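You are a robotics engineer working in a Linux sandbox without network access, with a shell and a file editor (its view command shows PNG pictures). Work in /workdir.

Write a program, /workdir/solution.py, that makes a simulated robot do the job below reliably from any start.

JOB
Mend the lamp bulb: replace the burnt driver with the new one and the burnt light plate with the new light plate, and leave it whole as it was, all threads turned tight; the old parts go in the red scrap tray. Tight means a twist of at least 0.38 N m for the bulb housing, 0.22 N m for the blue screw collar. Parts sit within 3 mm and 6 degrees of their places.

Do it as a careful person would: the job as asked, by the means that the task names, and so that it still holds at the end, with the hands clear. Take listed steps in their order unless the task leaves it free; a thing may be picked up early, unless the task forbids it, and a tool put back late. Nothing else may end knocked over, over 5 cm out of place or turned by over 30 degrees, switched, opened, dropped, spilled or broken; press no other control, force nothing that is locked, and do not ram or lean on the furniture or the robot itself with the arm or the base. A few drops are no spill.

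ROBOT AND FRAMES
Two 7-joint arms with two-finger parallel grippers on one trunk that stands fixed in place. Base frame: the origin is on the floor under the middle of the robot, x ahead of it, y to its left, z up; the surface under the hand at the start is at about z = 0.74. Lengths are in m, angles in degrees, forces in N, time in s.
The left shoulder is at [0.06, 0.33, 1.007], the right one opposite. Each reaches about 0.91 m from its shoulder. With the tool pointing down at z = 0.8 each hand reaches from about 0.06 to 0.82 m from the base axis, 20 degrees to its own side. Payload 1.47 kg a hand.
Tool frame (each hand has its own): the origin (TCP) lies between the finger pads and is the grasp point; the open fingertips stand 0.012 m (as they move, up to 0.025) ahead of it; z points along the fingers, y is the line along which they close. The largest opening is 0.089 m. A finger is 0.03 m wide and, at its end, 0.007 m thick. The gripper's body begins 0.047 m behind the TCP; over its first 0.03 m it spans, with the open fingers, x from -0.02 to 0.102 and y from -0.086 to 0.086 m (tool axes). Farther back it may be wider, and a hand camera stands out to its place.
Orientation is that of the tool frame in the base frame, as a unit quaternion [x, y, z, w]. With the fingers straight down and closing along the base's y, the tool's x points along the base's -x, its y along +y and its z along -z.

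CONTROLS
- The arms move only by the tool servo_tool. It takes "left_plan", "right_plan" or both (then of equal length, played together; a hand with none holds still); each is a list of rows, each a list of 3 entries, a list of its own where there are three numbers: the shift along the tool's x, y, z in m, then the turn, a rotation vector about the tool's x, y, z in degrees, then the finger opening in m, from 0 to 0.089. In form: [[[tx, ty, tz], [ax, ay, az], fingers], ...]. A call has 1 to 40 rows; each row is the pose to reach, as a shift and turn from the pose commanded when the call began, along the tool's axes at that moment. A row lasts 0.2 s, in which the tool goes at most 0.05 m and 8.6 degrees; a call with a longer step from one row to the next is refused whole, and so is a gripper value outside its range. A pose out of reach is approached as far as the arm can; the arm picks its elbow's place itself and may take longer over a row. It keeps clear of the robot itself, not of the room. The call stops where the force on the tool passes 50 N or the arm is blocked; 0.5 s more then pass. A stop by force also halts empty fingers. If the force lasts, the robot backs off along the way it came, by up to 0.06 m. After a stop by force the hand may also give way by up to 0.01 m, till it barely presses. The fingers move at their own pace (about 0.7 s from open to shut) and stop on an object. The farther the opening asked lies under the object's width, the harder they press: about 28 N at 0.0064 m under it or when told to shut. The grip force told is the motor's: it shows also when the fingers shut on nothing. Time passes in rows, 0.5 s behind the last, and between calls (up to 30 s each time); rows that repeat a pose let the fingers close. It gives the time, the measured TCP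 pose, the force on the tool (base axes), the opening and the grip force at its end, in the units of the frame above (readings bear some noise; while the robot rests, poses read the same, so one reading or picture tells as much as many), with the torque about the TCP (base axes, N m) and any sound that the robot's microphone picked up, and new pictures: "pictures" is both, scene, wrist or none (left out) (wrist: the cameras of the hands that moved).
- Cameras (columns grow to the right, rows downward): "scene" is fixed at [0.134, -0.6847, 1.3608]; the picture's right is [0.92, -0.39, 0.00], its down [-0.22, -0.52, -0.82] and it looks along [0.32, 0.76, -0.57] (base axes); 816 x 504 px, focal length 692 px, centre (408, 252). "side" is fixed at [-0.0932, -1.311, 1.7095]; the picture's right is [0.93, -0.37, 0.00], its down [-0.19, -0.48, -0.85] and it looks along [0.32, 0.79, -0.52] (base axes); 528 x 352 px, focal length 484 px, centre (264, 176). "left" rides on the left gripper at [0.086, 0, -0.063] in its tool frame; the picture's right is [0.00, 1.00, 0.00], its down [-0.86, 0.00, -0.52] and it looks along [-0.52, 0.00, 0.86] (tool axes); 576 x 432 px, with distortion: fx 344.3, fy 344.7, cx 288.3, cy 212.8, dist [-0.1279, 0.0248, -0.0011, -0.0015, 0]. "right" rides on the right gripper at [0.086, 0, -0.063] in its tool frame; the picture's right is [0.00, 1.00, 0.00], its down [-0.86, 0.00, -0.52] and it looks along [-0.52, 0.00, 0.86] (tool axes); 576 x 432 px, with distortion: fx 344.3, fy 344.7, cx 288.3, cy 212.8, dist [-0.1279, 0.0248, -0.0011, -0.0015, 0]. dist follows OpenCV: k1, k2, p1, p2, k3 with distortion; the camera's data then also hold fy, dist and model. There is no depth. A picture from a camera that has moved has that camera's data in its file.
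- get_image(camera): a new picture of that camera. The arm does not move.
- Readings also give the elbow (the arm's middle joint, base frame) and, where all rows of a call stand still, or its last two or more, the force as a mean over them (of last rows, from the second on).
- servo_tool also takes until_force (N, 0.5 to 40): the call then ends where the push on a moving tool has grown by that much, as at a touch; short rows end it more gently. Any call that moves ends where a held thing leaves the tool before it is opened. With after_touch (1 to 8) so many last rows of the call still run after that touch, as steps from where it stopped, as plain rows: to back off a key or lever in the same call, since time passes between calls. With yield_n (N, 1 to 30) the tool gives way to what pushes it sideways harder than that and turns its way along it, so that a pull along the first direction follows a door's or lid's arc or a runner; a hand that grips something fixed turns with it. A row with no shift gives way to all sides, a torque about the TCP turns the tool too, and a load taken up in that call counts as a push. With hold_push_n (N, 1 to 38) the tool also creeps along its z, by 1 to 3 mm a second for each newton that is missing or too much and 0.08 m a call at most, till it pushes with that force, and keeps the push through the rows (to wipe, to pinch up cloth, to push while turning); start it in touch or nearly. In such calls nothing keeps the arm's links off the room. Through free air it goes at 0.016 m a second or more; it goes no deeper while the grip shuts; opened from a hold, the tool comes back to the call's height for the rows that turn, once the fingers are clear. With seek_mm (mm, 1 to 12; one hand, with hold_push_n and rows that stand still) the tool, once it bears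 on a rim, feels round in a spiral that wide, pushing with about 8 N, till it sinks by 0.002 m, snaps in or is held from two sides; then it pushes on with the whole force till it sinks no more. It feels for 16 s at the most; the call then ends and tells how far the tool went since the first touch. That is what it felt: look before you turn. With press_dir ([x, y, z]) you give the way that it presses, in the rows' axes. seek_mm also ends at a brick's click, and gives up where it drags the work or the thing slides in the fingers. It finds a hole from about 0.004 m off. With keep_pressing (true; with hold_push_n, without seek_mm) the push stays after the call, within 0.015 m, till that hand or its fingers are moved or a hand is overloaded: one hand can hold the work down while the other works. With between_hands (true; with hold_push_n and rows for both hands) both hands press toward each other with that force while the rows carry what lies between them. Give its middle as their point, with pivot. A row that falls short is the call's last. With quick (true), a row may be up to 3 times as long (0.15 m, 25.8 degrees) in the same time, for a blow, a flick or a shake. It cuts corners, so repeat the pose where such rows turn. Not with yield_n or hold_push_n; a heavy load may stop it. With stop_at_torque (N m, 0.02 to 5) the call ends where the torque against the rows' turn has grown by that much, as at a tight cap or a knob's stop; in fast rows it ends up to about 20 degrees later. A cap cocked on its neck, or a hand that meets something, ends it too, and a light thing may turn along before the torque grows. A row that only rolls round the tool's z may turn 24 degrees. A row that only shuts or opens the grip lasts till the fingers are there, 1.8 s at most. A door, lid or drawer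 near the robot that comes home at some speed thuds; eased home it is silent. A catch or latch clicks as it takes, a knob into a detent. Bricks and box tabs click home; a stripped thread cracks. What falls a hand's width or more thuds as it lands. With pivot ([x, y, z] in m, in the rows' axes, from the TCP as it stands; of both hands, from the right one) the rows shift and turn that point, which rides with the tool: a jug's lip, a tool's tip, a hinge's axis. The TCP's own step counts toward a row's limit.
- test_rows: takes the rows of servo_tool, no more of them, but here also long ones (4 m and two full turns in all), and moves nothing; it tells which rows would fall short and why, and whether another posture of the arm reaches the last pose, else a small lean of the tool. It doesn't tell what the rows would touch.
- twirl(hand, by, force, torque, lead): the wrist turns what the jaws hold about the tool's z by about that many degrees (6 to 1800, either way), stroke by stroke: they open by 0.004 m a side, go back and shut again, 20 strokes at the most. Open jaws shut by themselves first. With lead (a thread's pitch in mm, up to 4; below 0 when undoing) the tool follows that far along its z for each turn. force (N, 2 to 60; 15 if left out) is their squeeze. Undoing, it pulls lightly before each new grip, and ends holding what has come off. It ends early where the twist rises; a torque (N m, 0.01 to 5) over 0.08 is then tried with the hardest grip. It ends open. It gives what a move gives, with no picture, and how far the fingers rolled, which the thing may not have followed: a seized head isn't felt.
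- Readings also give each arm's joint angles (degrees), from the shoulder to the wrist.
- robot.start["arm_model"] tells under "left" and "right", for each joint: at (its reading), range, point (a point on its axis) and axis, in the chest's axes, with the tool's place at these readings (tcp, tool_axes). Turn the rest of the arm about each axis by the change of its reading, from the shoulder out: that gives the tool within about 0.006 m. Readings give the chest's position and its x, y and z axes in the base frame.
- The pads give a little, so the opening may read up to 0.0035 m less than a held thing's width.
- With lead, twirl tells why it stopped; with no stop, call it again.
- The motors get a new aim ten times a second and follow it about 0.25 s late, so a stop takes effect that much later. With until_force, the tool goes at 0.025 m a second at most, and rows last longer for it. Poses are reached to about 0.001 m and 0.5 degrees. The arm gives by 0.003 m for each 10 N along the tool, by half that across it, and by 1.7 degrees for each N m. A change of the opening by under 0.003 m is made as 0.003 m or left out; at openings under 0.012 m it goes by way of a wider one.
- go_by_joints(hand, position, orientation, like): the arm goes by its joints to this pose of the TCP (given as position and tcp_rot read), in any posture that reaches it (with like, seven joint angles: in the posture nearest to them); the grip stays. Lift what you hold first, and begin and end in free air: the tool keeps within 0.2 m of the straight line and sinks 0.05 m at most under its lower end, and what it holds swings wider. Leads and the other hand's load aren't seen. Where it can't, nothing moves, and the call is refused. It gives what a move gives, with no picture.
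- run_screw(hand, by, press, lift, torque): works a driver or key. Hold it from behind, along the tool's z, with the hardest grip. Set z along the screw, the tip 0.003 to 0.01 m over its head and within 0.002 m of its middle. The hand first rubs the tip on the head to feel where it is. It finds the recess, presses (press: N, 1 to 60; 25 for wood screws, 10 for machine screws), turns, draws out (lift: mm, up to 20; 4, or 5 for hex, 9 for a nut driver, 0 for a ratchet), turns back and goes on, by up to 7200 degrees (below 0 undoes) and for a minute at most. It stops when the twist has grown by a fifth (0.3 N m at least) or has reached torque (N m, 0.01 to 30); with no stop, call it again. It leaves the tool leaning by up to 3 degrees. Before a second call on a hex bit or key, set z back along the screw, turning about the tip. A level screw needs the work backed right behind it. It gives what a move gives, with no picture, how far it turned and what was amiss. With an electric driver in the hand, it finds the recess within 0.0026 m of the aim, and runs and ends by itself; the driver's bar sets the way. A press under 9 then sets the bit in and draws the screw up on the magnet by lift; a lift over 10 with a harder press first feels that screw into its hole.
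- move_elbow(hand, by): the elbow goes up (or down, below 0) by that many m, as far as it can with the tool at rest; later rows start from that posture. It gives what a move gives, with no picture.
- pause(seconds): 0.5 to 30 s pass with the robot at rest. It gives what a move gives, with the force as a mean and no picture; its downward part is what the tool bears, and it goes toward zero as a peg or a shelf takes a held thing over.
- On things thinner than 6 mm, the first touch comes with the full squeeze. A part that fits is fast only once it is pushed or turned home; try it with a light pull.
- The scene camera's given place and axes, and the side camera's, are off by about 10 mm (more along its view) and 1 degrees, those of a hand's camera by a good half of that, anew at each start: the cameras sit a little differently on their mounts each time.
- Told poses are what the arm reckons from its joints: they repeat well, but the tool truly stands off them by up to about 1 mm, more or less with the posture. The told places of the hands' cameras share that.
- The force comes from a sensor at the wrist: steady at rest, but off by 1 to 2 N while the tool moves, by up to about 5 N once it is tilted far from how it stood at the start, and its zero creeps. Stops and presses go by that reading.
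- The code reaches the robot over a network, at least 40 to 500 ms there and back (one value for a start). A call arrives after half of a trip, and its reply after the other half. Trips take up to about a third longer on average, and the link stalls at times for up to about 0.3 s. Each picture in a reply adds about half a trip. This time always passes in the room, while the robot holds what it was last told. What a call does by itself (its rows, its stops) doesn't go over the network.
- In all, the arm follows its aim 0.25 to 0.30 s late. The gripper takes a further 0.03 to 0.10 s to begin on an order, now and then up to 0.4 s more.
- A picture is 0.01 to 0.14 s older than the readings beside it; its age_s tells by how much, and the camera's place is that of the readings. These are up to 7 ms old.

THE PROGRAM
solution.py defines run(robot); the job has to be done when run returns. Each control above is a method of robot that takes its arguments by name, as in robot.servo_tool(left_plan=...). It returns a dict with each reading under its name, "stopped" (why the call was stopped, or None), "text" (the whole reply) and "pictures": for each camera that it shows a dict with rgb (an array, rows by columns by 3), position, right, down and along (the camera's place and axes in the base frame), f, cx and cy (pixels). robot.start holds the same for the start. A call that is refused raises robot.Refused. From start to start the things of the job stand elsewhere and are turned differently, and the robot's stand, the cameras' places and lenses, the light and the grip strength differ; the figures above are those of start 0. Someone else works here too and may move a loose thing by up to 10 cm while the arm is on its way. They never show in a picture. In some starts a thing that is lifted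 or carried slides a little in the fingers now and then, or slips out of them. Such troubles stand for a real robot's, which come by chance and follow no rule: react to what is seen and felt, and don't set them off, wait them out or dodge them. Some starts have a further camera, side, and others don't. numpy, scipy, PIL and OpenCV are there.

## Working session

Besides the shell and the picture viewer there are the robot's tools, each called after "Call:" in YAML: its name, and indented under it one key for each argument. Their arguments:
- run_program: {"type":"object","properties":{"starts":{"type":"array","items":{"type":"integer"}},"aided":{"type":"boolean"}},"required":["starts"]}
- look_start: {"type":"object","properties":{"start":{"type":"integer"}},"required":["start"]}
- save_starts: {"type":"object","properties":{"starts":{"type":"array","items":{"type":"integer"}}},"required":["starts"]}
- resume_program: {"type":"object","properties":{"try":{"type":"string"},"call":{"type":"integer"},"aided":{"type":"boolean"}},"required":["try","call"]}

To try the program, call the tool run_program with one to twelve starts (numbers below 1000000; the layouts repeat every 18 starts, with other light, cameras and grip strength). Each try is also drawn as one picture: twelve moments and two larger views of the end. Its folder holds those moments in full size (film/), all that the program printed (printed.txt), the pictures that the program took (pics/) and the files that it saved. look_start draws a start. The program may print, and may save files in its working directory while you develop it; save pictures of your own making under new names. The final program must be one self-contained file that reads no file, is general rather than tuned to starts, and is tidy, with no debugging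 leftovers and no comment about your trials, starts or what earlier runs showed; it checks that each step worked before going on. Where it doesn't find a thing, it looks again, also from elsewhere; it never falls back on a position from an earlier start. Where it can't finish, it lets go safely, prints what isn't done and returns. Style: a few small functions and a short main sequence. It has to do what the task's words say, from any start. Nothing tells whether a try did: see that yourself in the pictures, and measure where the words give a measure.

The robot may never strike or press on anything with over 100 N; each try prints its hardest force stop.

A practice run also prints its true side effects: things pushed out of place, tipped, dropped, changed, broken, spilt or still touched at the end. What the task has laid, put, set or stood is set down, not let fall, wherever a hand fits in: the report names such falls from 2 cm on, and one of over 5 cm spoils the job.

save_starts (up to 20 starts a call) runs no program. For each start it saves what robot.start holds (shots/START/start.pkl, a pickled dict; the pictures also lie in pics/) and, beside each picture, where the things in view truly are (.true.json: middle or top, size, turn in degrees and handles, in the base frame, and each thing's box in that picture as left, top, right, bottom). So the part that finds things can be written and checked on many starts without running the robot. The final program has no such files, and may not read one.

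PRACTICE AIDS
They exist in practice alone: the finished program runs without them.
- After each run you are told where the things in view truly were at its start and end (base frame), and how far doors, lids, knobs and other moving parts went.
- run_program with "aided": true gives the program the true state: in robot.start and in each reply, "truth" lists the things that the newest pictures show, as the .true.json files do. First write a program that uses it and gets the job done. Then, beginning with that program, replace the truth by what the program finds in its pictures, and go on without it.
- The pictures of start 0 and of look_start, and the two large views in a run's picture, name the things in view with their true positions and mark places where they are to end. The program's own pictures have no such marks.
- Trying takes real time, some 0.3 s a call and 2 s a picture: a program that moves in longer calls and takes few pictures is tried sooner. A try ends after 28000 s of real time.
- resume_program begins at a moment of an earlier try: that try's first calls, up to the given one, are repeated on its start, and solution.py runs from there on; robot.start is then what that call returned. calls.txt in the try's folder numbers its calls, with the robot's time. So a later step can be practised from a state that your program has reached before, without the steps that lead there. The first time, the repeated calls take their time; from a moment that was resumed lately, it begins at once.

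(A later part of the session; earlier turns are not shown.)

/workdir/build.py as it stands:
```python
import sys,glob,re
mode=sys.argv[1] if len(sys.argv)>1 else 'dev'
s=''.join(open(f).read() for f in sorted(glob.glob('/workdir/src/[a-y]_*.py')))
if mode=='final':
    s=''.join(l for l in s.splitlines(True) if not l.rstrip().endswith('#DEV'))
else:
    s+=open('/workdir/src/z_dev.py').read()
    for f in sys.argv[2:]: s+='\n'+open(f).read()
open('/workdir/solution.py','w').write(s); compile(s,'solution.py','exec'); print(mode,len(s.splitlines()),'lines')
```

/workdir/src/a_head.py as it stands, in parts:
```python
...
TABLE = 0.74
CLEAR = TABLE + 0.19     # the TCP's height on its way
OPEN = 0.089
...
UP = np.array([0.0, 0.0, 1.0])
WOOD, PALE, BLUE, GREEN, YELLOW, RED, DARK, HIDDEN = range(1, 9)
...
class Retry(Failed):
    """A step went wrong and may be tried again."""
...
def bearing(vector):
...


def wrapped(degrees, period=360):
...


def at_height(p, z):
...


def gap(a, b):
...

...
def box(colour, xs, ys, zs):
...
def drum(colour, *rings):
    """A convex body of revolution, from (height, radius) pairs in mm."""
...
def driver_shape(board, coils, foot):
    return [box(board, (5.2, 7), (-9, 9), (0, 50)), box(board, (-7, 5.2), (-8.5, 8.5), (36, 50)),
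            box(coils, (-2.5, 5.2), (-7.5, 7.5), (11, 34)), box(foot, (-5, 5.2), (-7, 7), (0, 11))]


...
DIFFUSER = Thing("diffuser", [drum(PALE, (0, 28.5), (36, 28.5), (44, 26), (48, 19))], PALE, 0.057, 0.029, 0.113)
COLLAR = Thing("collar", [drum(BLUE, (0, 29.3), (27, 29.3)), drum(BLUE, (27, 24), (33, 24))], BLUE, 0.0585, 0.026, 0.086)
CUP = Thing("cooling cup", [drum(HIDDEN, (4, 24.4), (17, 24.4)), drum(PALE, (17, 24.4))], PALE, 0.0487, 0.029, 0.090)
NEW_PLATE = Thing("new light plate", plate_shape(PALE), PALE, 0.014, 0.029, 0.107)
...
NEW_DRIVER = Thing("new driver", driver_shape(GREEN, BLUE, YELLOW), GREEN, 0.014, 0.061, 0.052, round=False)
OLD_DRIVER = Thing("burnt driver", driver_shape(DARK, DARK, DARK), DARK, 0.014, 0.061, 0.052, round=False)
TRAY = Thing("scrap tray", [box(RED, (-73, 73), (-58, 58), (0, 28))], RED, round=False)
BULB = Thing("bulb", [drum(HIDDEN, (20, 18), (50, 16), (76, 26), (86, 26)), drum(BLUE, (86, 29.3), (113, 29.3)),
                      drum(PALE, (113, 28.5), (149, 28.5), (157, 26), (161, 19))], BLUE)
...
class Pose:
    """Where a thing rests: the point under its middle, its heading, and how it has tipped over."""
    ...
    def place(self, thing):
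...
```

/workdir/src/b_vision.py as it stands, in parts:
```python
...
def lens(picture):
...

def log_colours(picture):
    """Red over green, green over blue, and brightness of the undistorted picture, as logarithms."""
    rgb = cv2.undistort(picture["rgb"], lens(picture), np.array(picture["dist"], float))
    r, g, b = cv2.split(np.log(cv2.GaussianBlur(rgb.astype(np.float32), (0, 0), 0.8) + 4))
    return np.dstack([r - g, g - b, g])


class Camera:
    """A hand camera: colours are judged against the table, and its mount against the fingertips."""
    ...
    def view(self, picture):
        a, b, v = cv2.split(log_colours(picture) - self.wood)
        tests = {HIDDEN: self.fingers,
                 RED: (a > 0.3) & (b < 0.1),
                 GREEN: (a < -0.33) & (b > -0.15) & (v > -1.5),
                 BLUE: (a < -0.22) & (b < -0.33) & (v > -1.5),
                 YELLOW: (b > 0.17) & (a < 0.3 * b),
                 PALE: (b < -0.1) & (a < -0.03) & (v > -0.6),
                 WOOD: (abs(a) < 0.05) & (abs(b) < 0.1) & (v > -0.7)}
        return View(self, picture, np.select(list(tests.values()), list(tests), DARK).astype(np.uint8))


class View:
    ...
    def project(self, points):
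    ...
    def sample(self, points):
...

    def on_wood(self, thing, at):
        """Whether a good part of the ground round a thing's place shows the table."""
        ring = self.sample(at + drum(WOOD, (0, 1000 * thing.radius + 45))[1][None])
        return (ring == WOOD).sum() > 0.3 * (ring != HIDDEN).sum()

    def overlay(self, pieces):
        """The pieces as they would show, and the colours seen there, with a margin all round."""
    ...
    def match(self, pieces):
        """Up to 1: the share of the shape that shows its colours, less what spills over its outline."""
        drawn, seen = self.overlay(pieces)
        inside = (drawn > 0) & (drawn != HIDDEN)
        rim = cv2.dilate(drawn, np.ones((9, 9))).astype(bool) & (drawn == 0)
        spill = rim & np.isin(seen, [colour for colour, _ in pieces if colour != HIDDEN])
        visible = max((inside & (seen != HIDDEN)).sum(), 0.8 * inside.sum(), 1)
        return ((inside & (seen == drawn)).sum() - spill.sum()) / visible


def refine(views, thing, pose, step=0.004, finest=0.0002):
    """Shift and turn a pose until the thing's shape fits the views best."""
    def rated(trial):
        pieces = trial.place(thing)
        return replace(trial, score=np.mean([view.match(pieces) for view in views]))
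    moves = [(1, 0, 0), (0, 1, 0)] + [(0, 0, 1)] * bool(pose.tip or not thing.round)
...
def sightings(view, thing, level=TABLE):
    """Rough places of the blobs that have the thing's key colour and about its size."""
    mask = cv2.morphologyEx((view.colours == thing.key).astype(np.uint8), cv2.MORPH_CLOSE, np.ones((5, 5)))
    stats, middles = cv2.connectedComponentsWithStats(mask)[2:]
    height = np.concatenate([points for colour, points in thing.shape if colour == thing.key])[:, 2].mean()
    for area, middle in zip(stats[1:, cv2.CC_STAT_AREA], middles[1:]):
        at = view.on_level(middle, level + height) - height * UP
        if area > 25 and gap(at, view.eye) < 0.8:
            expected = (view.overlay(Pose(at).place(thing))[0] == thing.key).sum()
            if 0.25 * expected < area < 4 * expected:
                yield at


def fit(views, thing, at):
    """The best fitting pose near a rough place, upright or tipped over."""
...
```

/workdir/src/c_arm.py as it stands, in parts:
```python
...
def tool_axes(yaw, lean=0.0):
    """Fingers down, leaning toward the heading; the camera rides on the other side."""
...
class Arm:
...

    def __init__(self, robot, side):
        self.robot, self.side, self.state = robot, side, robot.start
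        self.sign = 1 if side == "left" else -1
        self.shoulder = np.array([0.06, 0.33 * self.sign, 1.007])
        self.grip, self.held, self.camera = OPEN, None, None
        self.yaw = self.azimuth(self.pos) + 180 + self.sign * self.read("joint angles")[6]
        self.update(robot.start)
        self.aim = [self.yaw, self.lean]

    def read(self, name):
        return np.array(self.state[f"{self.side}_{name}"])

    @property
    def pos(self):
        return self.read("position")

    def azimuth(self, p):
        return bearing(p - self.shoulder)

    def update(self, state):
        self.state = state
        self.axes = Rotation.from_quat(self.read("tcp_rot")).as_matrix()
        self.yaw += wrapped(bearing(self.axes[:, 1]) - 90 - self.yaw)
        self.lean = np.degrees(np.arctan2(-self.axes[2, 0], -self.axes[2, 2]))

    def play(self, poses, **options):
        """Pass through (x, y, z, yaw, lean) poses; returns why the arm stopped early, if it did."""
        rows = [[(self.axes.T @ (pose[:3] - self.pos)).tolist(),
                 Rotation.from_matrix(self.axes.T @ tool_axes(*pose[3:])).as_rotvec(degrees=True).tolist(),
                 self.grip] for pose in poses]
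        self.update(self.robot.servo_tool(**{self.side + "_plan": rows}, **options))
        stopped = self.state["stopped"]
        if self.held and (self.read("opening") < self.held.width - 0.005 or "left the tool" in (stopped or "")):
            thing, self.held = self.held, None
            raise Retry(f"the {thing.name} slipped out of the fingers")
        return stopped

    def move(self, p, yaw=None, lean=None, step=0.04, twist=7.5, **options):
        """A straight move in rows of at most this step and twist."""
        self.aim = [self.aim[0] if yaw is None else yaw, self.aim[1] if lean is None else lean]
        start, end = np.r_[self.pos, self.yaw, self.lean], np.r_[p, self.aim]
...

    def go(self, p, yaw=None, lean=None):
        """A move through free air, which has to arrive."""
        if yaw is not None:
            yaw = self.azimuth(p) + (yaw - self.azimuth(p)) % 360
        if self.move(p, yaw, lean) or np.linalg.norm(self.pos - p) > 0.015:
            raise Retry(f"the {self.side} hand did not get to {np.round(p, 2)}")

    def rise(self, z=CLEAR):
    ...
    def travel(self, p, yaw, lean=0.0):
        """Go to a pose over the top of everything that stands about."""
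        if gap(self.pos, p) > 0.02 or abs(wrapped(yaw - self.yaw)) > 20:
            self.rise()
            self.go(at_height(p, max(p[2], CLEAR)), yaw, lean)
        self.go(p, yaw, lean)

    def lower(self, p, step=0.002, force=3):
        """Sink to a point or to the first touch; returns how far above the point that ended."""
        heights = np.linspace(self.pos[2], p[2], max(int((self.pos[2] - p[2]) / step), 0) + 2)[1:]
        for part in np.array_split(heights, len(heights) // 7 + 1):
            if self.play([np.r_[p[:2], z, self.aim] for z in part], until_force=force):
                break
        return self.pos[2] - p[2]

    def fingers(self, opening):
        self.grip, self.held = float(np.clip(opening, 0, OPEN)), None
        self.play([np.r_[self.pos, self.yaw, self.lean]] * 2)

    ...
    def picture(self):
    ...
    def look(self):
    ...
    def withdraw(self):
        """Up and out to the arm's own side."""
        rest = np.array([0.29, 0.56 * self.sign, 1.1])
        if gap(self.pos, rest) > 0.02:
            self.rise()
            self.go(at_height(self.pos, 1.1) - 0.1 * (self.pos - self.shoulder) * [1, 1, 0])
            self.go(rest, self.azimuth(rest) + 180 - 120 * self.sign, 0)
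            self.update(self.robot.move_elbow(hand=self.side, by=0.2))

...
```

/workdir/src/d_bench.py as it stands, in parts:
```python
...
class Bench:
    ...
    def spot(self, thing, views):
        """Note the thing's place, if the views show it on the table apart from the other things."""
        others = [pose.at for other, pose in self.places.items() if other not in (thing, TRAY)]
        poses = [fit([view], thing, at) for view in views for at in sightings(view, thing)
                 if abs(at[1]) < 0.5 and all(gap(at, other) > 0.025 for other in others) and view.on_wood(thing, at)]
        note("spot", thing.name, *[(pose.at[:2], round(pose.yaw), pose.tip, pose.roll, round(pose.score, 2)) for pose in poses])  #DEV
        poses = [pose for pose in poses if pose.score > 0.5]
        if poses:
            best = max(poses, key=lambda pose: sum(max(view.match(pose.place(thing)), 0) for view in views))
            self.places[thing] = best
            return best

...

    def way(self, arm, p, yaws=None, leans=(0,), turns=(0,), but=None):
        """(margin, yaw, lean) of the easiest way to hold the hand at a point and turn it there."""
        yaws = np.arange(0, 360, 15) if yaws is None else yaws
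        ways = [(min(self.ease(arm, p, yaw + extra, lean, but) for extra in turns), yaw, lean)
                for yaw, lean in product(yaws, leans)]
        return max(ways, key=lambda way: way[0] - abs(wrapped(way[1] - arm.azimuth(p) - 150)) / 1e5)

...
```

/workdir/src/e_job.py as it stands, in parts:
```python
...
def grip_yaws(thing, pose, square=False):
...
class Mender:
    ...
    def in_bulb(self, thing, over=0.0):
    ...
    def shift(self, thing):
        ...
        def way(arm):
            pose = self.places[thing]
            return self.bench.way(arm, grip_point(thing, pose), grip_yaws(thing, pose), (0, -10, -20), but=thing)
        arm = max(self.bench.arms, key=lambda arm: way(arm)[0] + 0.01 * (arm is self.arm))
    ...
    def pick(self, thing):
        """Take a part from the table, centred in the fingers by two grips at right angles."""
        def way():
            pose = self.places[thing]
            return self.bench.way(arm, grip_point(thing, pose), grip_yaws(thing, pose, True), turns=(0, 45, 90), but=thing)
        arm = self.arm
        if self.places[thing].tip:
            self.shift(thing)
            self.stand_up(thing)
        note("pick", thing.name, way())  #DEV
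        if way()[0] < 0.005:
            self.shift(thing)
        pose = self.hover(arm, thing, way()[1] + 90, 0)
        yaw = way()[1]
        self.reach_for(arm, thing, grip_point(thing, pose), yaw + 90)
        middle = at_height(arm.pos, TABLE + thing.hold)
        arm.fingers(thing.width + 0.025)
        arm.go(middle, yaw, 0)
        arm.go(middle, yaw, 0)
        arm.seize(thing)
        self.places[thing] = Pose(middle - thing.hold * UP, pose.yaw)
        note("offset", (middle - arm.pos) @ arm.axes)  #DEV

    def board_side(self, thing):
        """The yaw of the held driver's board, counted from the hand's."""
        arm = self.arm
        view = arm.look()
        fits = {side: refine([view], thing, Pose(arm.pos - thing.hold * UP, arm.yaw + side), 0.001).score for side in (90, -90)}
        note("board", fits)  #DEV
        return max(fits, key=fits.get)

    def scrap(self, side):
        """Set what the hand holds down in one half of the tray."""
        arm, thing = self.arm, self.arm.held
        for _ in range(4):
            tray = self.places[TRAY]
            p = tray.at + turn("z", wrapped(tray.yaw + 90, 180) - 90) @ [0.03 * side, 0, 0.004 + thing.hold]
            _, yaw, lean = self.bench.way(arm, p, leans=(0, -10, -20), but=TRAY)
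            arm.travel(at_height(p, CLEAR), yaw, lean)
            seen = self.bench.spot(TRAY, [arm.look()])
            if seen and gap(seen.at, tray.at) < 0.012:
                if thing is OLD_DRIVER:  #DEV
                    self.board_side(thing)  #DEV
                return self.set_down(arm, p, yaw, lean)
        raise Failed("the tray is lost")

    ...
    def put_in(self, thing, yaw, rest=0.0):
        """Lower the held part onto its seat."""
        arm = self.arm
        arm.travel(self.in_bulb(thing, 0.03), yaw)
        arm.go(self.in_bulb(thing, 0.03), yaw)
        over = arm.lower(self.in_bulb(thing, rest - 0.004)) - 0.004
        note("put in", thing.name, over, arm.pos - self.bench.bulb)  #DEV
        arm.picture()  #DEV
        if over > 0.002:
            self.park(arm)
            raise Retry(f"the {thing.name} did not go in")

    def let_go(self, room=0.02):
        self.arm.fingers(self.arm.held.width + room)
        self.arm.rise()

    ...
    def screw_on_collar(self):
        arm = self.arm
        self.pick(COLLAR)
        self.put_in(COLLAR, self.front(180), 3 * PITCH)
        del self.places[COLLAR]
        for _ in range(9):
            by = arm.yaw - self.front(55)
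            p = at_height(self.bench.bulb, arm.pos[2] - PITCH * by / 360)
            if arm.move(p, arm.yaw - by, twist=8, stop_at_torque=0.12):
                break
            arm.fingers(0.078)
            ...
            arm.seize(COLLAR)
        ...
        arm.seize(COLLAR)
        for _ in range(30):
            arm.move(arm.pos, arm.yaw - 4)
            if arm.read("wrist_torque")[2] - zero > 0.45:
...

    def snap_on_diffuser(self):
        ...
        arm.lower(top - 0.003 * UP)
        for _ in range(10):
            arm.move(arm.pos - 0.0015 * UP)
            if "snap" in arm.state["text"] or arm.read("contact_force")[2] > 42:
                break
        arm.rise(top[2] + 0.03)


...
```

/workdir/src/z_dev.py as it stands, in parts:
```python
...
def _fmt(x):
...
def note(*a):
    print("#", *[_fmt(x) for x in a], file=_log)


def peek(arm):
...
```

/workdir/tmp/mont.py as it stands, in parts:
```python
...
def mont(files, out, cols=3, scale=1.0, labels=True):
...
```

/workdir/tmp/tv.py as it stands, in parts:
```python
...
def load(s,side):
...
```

```bash
cd /workdir; cat > tmp/lp.py <<'E'
import sys,glob,pickle,os,re
sys.path.insert(0,'/workdir/tmp')
exec(open('/workdir/src/a_head.py').read()+open('/workdir/src/b_vision.py').read())
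from mont import mont
PAL=np.array([[0,0,0],[90,150,190],[255,255,255],[255,80,0],[0,200,0],[0,255,255],[0,0,255],[30,30,30],[120,0,120]],np.uint8)
def pics(run):
    d=glob.glob('/workdir/runs/'+run)[0]; out={}; first={}; cams={}
    for f in sorted(glob.glob(d+'/p*.pkl')):
        p=pickle.load(open(f,'rb')); s=p['side']; st=p['state']
        p['pos']=np.array(st[s+'_position']); p['axes']=Rotation.from_quat(st[s+'_tcp_rot']).as_matrix(); p['opening']=st[s+'_opening']
        p['yaw']=bearing(p['axes'][:,1])-90
        first.setdefault(s,[]).append(p)
        if len(first[s])==3: cams[s]=Camera([q['pic'] for q in first[s]],p['pos'],p['axes'])
        out[int(os.path.basename(f)[1:4])]=p
    for p in out.values(): p['cam']=cams.get(p['side'])
    return out
def before(run,tag):
    d=glob.glob('/workdir/runs/'+run)[0]; n=None; r=[]
    for l in open(d+'/log.txt'):
        m=re.match(r'(\d+) image (left|right)',l)
        if m: n=int(m.group(1))
        if l.startswith('# '+tag): r.append(n)
    return r
def panel(p,pieces,size=330):
    v=p['cam'].view(p['pic']); rgb=cv2.undistort(p['pic']['rgb'],lens(p['pic']),np.array(p['pic']['dist'],float))[...,::-1].copy()
    px=np.concatenate([v.project(q) for _,q in pieces]); c=(px.min(0)+px.max(0))/2; h=np.ptp(px,axis=0).max()/2*1.3+5; k=size/2/h
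    M=np.array([[-k,0,size/2+k*c[0]],[0,-k,size/2+k*c[1]]])
    a=cv2.warpAffine(rgb,M,(size,size),flags=cv2.INTER_CUBIC); b=cv2.warpAffine(PAL[v.colours],M,(size,size),flags=cv2.INTER_NEAREST)
    for _,q in pieces:
        o=cv2.convexHull((v.project(q)@M[:,:2].T+M[:,2]).astype(np.int32)); cv2.polylines(b,[o],True,(255,0,255),1)
    return [a,b]
E
cat > tmp/t1.py <<'E'
from lp import *
ims=[]
for run in ('015_start0','015_start1','015_start2'):
    P=pics(run); old,new=before(run,'board')
    hov=before(run,'spot new driver')[-1]
    for n,th in ((old,OLD_DRIVER),(new,NEW_DRIVER),(hov,NEW_DRIVER)):
        p=P[n]; t=[t for t in p['truth'] if t['name']==th.name][0]
        at=p['pos']-th.hold*UP if n!=hov else np.array([*t['centre'][:2],TABLE])
        pose=refine([p['cam'].view(p['pic'])],th,Pose(at,t['yaw']+90),0.001); print(run,n,pose.at-at,pose.yaw-t['yaw']-90,pose.score)
        ims+=panel(p,pose.place(th),310)
mont(ims,'tmp/a.png',6,1)
E
python3 tmp/t1.py
```

```text
015_start0 142 [0.0015 0.     0.    ] 0.0 0.8074789765611021
015_start0 181 [ 0.003  -0.0005  0.    ] -4.5 0.6211794318590436
015_start0 170 [0.00025 0.0005  0.     ] -0.75 0.9316430524484216
015_start1 141 [ 0.003 -0.004  0.   ] 0.0 0.773746432939258
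015_start1 161 [-0.002  0.     0.   ] 1.5 0.742798353909465
015_start1 150 [ 0.     -0.0015  0.    ] -3.0 0.921676778819636
015_start2 140 [-0.001  -0.0015  0.    ] 6.75 0.8106194690265487
015_start2 160 [ 0.00025 -0.001    0.     ] 0.0 0.7418083782662795
015_start2 149 [-0.0005 -0.0015  0.    ] -1.5 0.6627692307692308
```

View /workdir/tmp/a.png

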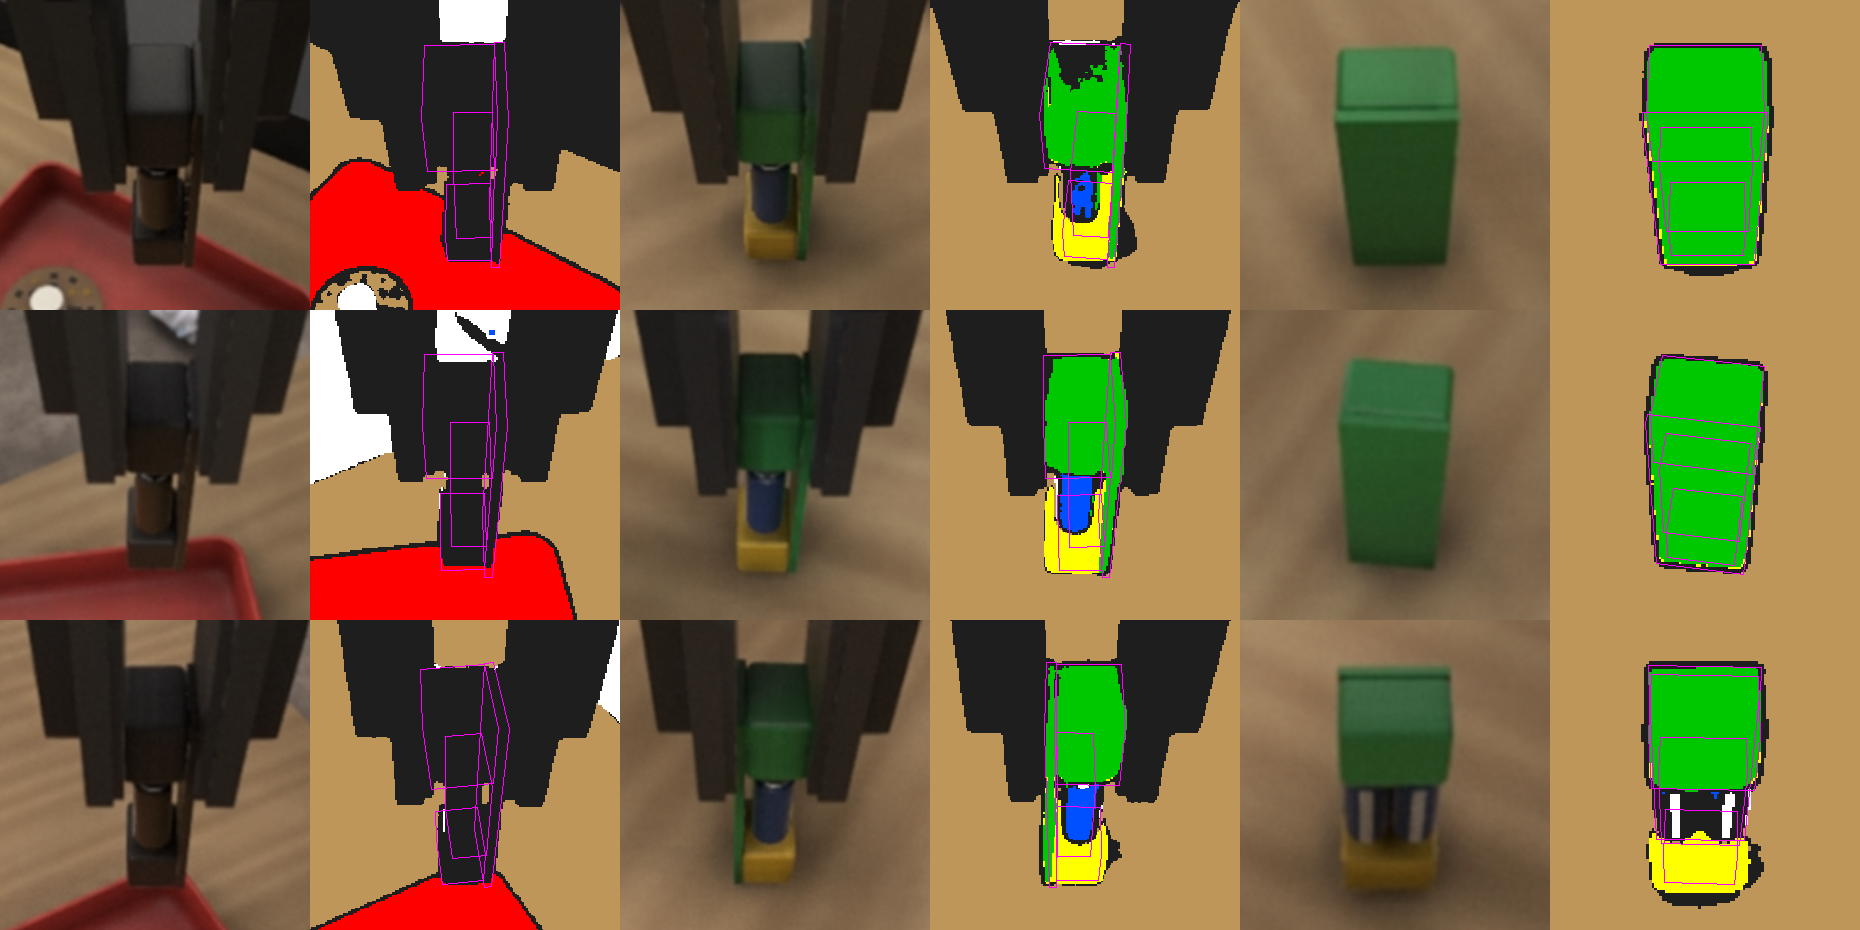

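```bash
cd /workdir; cat > tmp/sub.py <<'E'
def sub(f,a,b):
    f='/workdir/src/'+f; s=open(f).read(); assert a in s,(f,a); open(f,'w').write(s.replace(a,b))
E
python3 - <<'E'
import sys; sys.path.insert(0,'tmp')
from sub import sub
f='a_head.py'
sub(f,"box(coils, (-2.5, 5.2), (-7.5, 7.5), (11, 34)), box(foot, (-5, 5.2), (-7, 7), (0, 11))]","box(coils, (-3, 4), (-6.5, 6.5), (9, 36)), box(foot, (-6, 5.2), (-8, 8), (0, 9))]")
sub(f,"drum(BLUE, (27, 24), (33, 24))], BLUE","drum(BLUE, (27, 26), (33, 26)), drum(HIDDEN, (33, 22))], BLUE")
f='b_vision.py'
sub(f,'''    def on_wood(self, thing, at):
        """Whether a good part of the ground round a thing's place shows the table."""
        ring = self.sample(at + drum(WOOD, (0, 1000 * thing.radius + 45))[1][None])
        return (ring == WOOD).sum() > 0.3 * (ring != HIDDEN).sum()

''','')
sub(f,'''        return ((inside & (seen == drawn)).sum() - spill.sum()) / visible
''','''        return ((inside & (seen == drawn)).sum() - spill.sum()) / visible

    def on_wood(self, pieces):
        """Whether a good part of what surrounds the shape is the table."""
        drawn, seen = self.overlay(pieces)
        around = seen[(cv2.dilate(drawn, np.ones((5, 5))) == 0) & (seen != HIDDEN)]
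        return (around == WOOD).sum() > 0.35 * around.size
''')
f='c_arm.py'
s=open('src/c_arm.py').read()
i=s.index('    def __init__'); j=s.index('    def go(self')
s=s[:i]+'''    def __init__(self, robot, side):
        self.robot, self.side, self.state = robot, side, robot.start
        self.sign = 1 if side == "left" else -1
        self.shoulder = np.array([0.06, 0.33 * self.sign, 1.007])
        self.grip, self.held, self.camera = OPEN, None, None
        self.yaw, self.lean = wrapped(bearing(self.axes[:, 1]) - 90), 0.0
        self.ordered = self.pos, self.axes

    def read(self, name):
        return np.array(self.state[f"{self.side}_{name}"])

    @property
    def pos(self):
        return self.read("position")

    @property
    def axes(self):
        return Rotation.from_quat(self.read("tcp_rot")).as_matrix()

    def azimuth(self, p):
        return bearing(p - self.shoulder)

    def play(self, poses, **options):
        """Pass through (x, y, z, yaw, lean) poses; returns why the arm stopped early, if it did.

        Rows count from the pose last ordered, which is drawn a part of the way toward the measured one."""
        origin, axes = self.ordered
        rows = [[(axes.T @ (pose[:3] - origin)).tolist(),
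                 Rotation.from_matrix(axes.T @ tool_axes(*pose[3:])).as_rotvec(degrees=True).tolist(),
                 self.grip] for pose in poses]
        self.state = self.robot.servo_tool(**{self.side + "_plan": rows}, **options)
        stopped, (*p, self.yaw, self.lean) = self.state["stopped"], poses[-1]
        if stopped or np.linalg.norm(self.pos - p) > 0.015:
            self.ordered = self.pos, self.axes
            self.yaw += wrapped(bearing(self.axes[:, 1]) - 90 - self.yaw)
            self.lean = np.degrees(np.arctan2(-self.axes[2, 0], -self.axes[2, 2]))
        else:
            axes = Rotation.from_matrix([tool_axes(self.yaw, self.lean), self.axes]).mean([0.7, 0.3]).as_matrix()
            self.ordered = 0.7 * np.array(p) + 0.3 * self.pos, axes
        if self.held and (self.read("opening") < self.held.width - 0.005 or "left the tool" in (stopped or "")):
            thing, self.held = self.held, None
            raise Retry(f"the {thing.name} slipped out of the fingers")
        return stopped

    def move(self, p, yaw=None, lean=None, step=0.04, twist=7.5, **options):
        """A straight move in rows of at most this step and twist."""
        start = np.r_[self.ordered[0], self.yaw, self.lean]
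        end = np.r_[p, self.yaw if yaw is None else yaw, self.lean if lean is None else lean]
        count = int(max(np.linalg.norm((end - start)[:3]) / step, np.linalg.norm((end - start)[3:]) / twist)) + 1
        poses = np.linspace(start, end, count + 1)[1:]
        for part in np.array_split(poses, -(-count // int(min(170 // twist, 39)))):
            if stopped := self.play([*part, part[-1]], **options):
                return stopped

'''+s[j:]
open('src/c_arm.py','w').write(s)
sub(f,'''        if self.move(p, yaw, lean) or np''','''        twist = 20 if np.linalg.norm(self.pos - p) < 0.005 and abs(self.lean) + abs(lean or 0) < 1 else 7.5
        if self.move(p, yaw, lean, twist=twist) or np''')
sub(f,'''len(heights) // 7 + 1):
            if self.play([np.r_[p[:2], z, self.aim] for z in part], until_force=force):''','''len(heights) // 12 + 1):
            if self.play([np.r_[p[:2], z, self.yaw, self.lean] for z in part], until_force=force):''')
sub(f,"self.play([np.r_[self.pos, self.yaw, self.lean]] * 2)","self.stay()")
sub(f,'''    def fingers(self''','''    def stay(self, **options):
        return self.play([np.r_[self.ordered[0], self.yaw, self.lean]] * 2, **options)

    def fingers(self''')
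sub(f,"self.update(self.robot.move_elbow(hand=self.side, by=0.2))","self.state = self.robot.move_elbow(hand=self.side, by=0.2)")
sub(f,'''            self.rise()
            self.go(at_height(self.pos, 1.1) - 0.1''','''            self.move(at_height(self.pos, max(self.pos[2], CLEAR)))
            self.move(at_height(self.pos, 1.1) - 0.1''')
f='d_bench.py'
sub(f," and view.on_wood(thing, at)]","]")
sub(f,'''        poses = [fit([view], thing, at) for view''','''        poses = [(view, fit([view], thing, at)) for view''')
sub(f,'''        note("spot", thing.name, *[(pose.at[:2], round(pose.yaw), pose.tip, pose.roll, round(pose.score, 2)) for pose in poses])  #DEV
        poses = [pose for pose in poses if pose.score > 0.5]
''','''        note("spot", thing.name, *[(pose.at[:2], round(pose.yaw), pose.tip, pose.roll, round(pose.score, 2), view.on_wood(pose.place(thing))) for view, pose in poses])  #DEV
        poses = [pose for view, pose in poses if pose.score > 0.5 and (thing is BULB or view.on_wood(pose.place(thing)))]
''')
sub(f,'''leans=(0,), turns=(0,), but=None):''','''leans=None, turns=(0,), but=None):''')
sub(f,'''        ways = [(min''','''        leans = leans or ([0] if gap(p, arm.shoulder) < 0.685 else [-10, -20])
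        ways = [(min''')
f='e_job.py'
sub(f,"grip_yaws(thing, pose), (0, -10, -20), but=thing)","grip_yaws(thing, pose), but=thing)")
sub(f,"grip_yaws(thing, pose, True), turns=","grip_yaws(thing, pose, True), [0], turns=")
sub(f,"self.bench.way(arm, p, leans=(0, -10, -20), but=TRAY)","self.bench.way(arm, p, but=TRAY)")
sub(f,'''                if thing is OLD_DRIVER:  #DEV
                    self.board_side(thing)  #DEV
''','')
sub(f,'''        arm.go(middle, yaw, 0)
        arm.go(middle, yaw, 0)
''','''        arm.go(middle, yaw, 0)
''')
s=open('src/e_job.py').read()
i=s.index('        view = arm.look()\n        fits'); j=s.index('    def scrap')
s=s[:i]+'''        view = arm.look()
        edge = np.array([[(0.009, y, z) for y in np.linspace(0.003, 0.01, 15)] for z in np.linspace(0.048, 0.06, 13)])
        fits = {90 * sign: (view.sample(arm.pos + edge * [1, sign, 1] @ arm.axes.T) == GREEN).mean() for sign in (1, -1)}
        note("board", fits, wrapped(self.places[thing].yaw - arm.yaw))  #DEV
        return max(fits, key=fits.get)

'''+s[j:]
open('src/e_job.py','w').write(s)
sub(f,'''        arm.go(self.in_bulb(thing, 0.03), yaw)
''','')
sub(f,'''        arm.picture()  #DEV
        if over > 0.002:
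''','''        if over > 0.002:
            arm.stay(hold_push_n=6, seek_mm=5)
            over = arm.pos[2] - self.in_bulb(thing, rest)[2]
            note("after seek", over, arm.pos - self.bench.bulb)  #DEV
            peek(arm)  #DEV
        if over > 0.002:
''')
sub(f,'''        for _ in range(10):
            arm.move(arm.pos - 0.0015 * UP)
            if "snap" in arm.state["text"] or arm.read("contact_force")[2] > 42:
                break
''','''        for depth in np.arange(0.003, 0.024, 0.0015):
            arm.move(arm.ordered[0] - 0.002 * UP)
            if "snap" in arm.state["text"] or arm.read("contact_force")[2] > 42:
                break
''')
sub(f,'''        for _ in range(30):
            arm.move(arm.pos, arm.yaw - 4)''','''        for _ in range(30):
            arm.move(self.in_bulb(COLLAR), arm.yaw - 4)''')
f='z_dev.py'
sub(f,'''    print("#", *[_fmt(x) for x in a], file=_log)''','''    print("#", *[_fmt(x) for x in a], _time.strftime("@%H:%M", _time.gmtime()) if a[0] == "==== step" else "", file=_log)''')
E
python3 build.py dev; cat > tmp/t1.py <<'E'
from lp import *
for run in ('015_start0','015_start1','015_start2'):
    P=pics(run)
    for th in (COLLAR,NEW_PLATE,NEW_DRIVER,CUP,DIFFUSER,TRAY):
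      for n in before(run,'spot '+th.name):
        v=P[n]['cam'].view(P[n]['pic'])
        ps=[fit([v],th,at) for at in sightings(v,th)]
        print(run,n,th.name,[(p.at[:2].round(3).tolist(),round(p.yaw),round(float(p.score),2),bool(v.on_wood(p.place(th)))) for p in ps if p.score>0.4])
E
python3 tmp/t1.py
```

```text
dev 841 lines
015_start0 247 collar [([0.37, -0.34], 0, 0.77, True)]
015_start0 24 new light plate [([0.479, -0.136], 0, 0.41, True), ([0.613, -0.153], 0, 0.51, False)]
015_start0 221 new light plate [([0.37, -0.225], 0, 0.75, True)]
015_start0 24 new driver []
015_start0 151 new driver [([0.505, -0.166], 1, 0.8, True)]
015_start0 170 new driver [([0.49, -0.359], 59, 0.93, True)]
015_start0 196 cooling cup [([0.28, 0.261], 0, 0.99, True)]
015_start0 301 diffuser [([0.269, -0.18], 0, 0.97, True)]
015_start0 311 diffuser [([0.269, -0.179], 0, 0.97, True)]
015_start0 24 scrap tray []
015_start0 109 scrap tray [([0.336, 0.089], 88, 0.96, True)]
015_start0 141 scrap tray [([0.337, 0.09], 88, 0.87, True)]
015_start1 23 new light plate [([0.373, 0.469], 0, 0.67, True), ([0.831, -0.161], 0, 0.66, False)]
015_start1 238 new light plate [([0.788, -0.196], 0, 0.87, False), ([0.668, -0.201], 0, 0.73, True), ([0.543, -0.051], 0, 0.68, True)]
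015_start1 248 new light plate [([0.817, -0.13], 0, 0.63, False)]
015_start1 258 new light plate [([0.834, -0.154], 0, 0.6, False)]
015_start1 268 new light plate []
015_start1 23 new driver [([0.462, 0.024], -72, 0.72, True)]
015_start1 150 new driver [([0.467, 0.023], 290, 0.92, True)]
015_start1 175 cooling cup [([0.701, 0.219], 0, 0.98, True)]
015_start1 211 cooling cup [([0.7, 0.221], 0, 0.98, True)]
015_start1 23 scrap tray [([0.52, 0.247], 68, 0.96, True)]
015_start1 108 scrap tray [([0.524, 0.246], 68, 0.97, True)]
015_start1 140 scrap tray [([0.524, 0.247], 68, 0.88, True)]
015_start2 283 collar [([0.418, 0.07], 0, 0.88, True)]
015_start2 23 new light plate [([0.778, -0.216], 0, 0.47, False)]
015_start2 237 new light plate [([0.613, -0.295], 0, 0.74, True)]
015_start2 259 new light plate [([0.38, 0.177], 0, 0.74, True), ([0.131, 0.087], 0, 0.77, False), ([0.329, 0.46], 0, 0.43, True), ([0.143, 0.201], 0, 0.66, False)]
015_start2 23 new driver []
015_start2 149 new driver [([0.44, -0.207], 206, 0.69, True)]
015_start2 174 cooling cup [([0.379, 0.179], 0, 0.98, True), ([0.158, 0.089], 0, 0.88, False), ([0.172, 0.2], 0, 0.67, False)]
015_start2 210 cooling cup [([0.379, 0.179], 0, 0.98, True), ([0.159, 0.089], 0, 0.88, False), ([0.172, 0.198], 0, 0.64, False)]
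015_start2 342 diffuser [([0.389, -0.05], 0, 0.97, True), ([0.283, -0.146], 0, 0.43, True), ([0.288, 0.062], 0, 0.46, True)]
015_start2 23 scrap tray [([0.608, 0.242], 88, 0.97, True)]
015_start2 107 scrap tray [([0.608, 0.236], 88, 0.93, True)]
015_start2 139 scrap tray [([0.608, 0.235], 88, 0.87, True)]
```

```bash
cd /workdir; python3 - <<'E'
import sys; sys.path.insert(0,'tmp')
from sub import sub
sub('c_arm.py','''        self.yaw, self.lean = wrapped(bearing(self.axes[:, 1]) - 90), 0.0
        self.ordered = self.pos, self.axes
''','''        self.yaw = self.azimuth(self.pos) + 180 + self.sign * self.read("joint angles")[6]
        self.adopt_pose()
''')
sub('c_arm.py','''            self.ordered = self.pos, self.axes
            self.yaw += wrapped(bearing(self.axes[:, 1]) - 90 - self.yaw)
            self.lean = np.degrees(np.arctan2(-self.axes[2, 0], -self.axes[2, 2]))
''','''            self.adopt_pose()
''')
sub('c_arm.py','''    def play(self''','''    def adopt_pose(self):
        self.ordered = self.pos, self.axes
        self.yaw += wrapped(bearing(self.axes[:, 1]) - 90 - self.yaw)
        self.lean = np.degrees(np.arctan2(-self.axes[2, 0], -self.axes[2, 2]))

    def play(self''')
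sub('b_vision.py','''                 YELLOW: (b > 0.17) & (a < 0.3 * b),
                 PALE: (b < -0.1) & (a < -0.03) & (v > -0.6),
''','''                 PALE: closed((b < -0.1) & (a < -0.03) & (v > -0.6), 11),
                 YELLOW: (b > 0.17) & (a < 0.3 * b),
''')
sub('b_vision.py','''    mask = cv2.morphologyEx((view.colours == thing.key).astype(np.uint8), cv2.MORPH_CLOSE, np.ones((5, 5)))
    stats, middles = cv2.connectedComponentsWithStats(mask)[2:]''','''    stats, middles = cv2.connectedComponentsWithStats(closed(view.colours == thing.key, 5).astype(np.uint8))[2:]''')
sub('b_vision.py','''def log_colours(''','''def closed(mask, size):
    disc = cv2.getStructuringElement(cv2.MORPH_ELLIPSE, (size, size))
    return cv2.morphologyEx(mask.astype(np.uint8), cv2.MORPH_CLOSE, disc) > 0


def log_colours(''')
E
python3 tmp/t1.py | grep "plate\|driver"; python3 build.py dev
```

```text
015_start0 24 new light plate [([0.48, -0.135], 0, 0.41, True)]
015_start0 221 new light plate [([0.371, -0.224], 0, 0.92, True)]
015_start0 24 new driver []
015_start0 151 new driver [([0.505, -0.166], 3, 0.81, True)]
015_start0 170 new driver [([0.49, -0.359], 59, 0.93, True)]
015_start1 23 new light plate []
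015_start1 238 new light plate [([0.801, -0.182], 0, 0.87, False), ([0.669, -0.201], 0, 0.92, True), ([0.543, -0.051], 0, 0.67, True)]
015_start1 248 new light plate [([0.817, -0.13], 0, 0.63, False)]
015_start1 258 new light plate []
015_start1 268 new light plate []
015_start1 23 new driver [([0.462, 0.024], -72, 0.72, True)]
015_start1 150 new driver [([0.467, 0.023], 290, 0.92, True)]
015_start2 23 new light plate []
015_start2 237 new light plate [([0.613, -0.296], 0, 0.93, True)]
015_start2 259 new light plate [([0.38, 0.178], 0, 0.91, True), ([0.131, 0.087], 0, 0.77, False), ([0.329, 0.46], 0, 0.43, True), ([0.143, 0.201], 0, 0.66, False)]
015_start2 23 new driver []
015_start2 149 new driver [([0.44, -0.207], 206, 0.69, True)]
dev 848 lines
```

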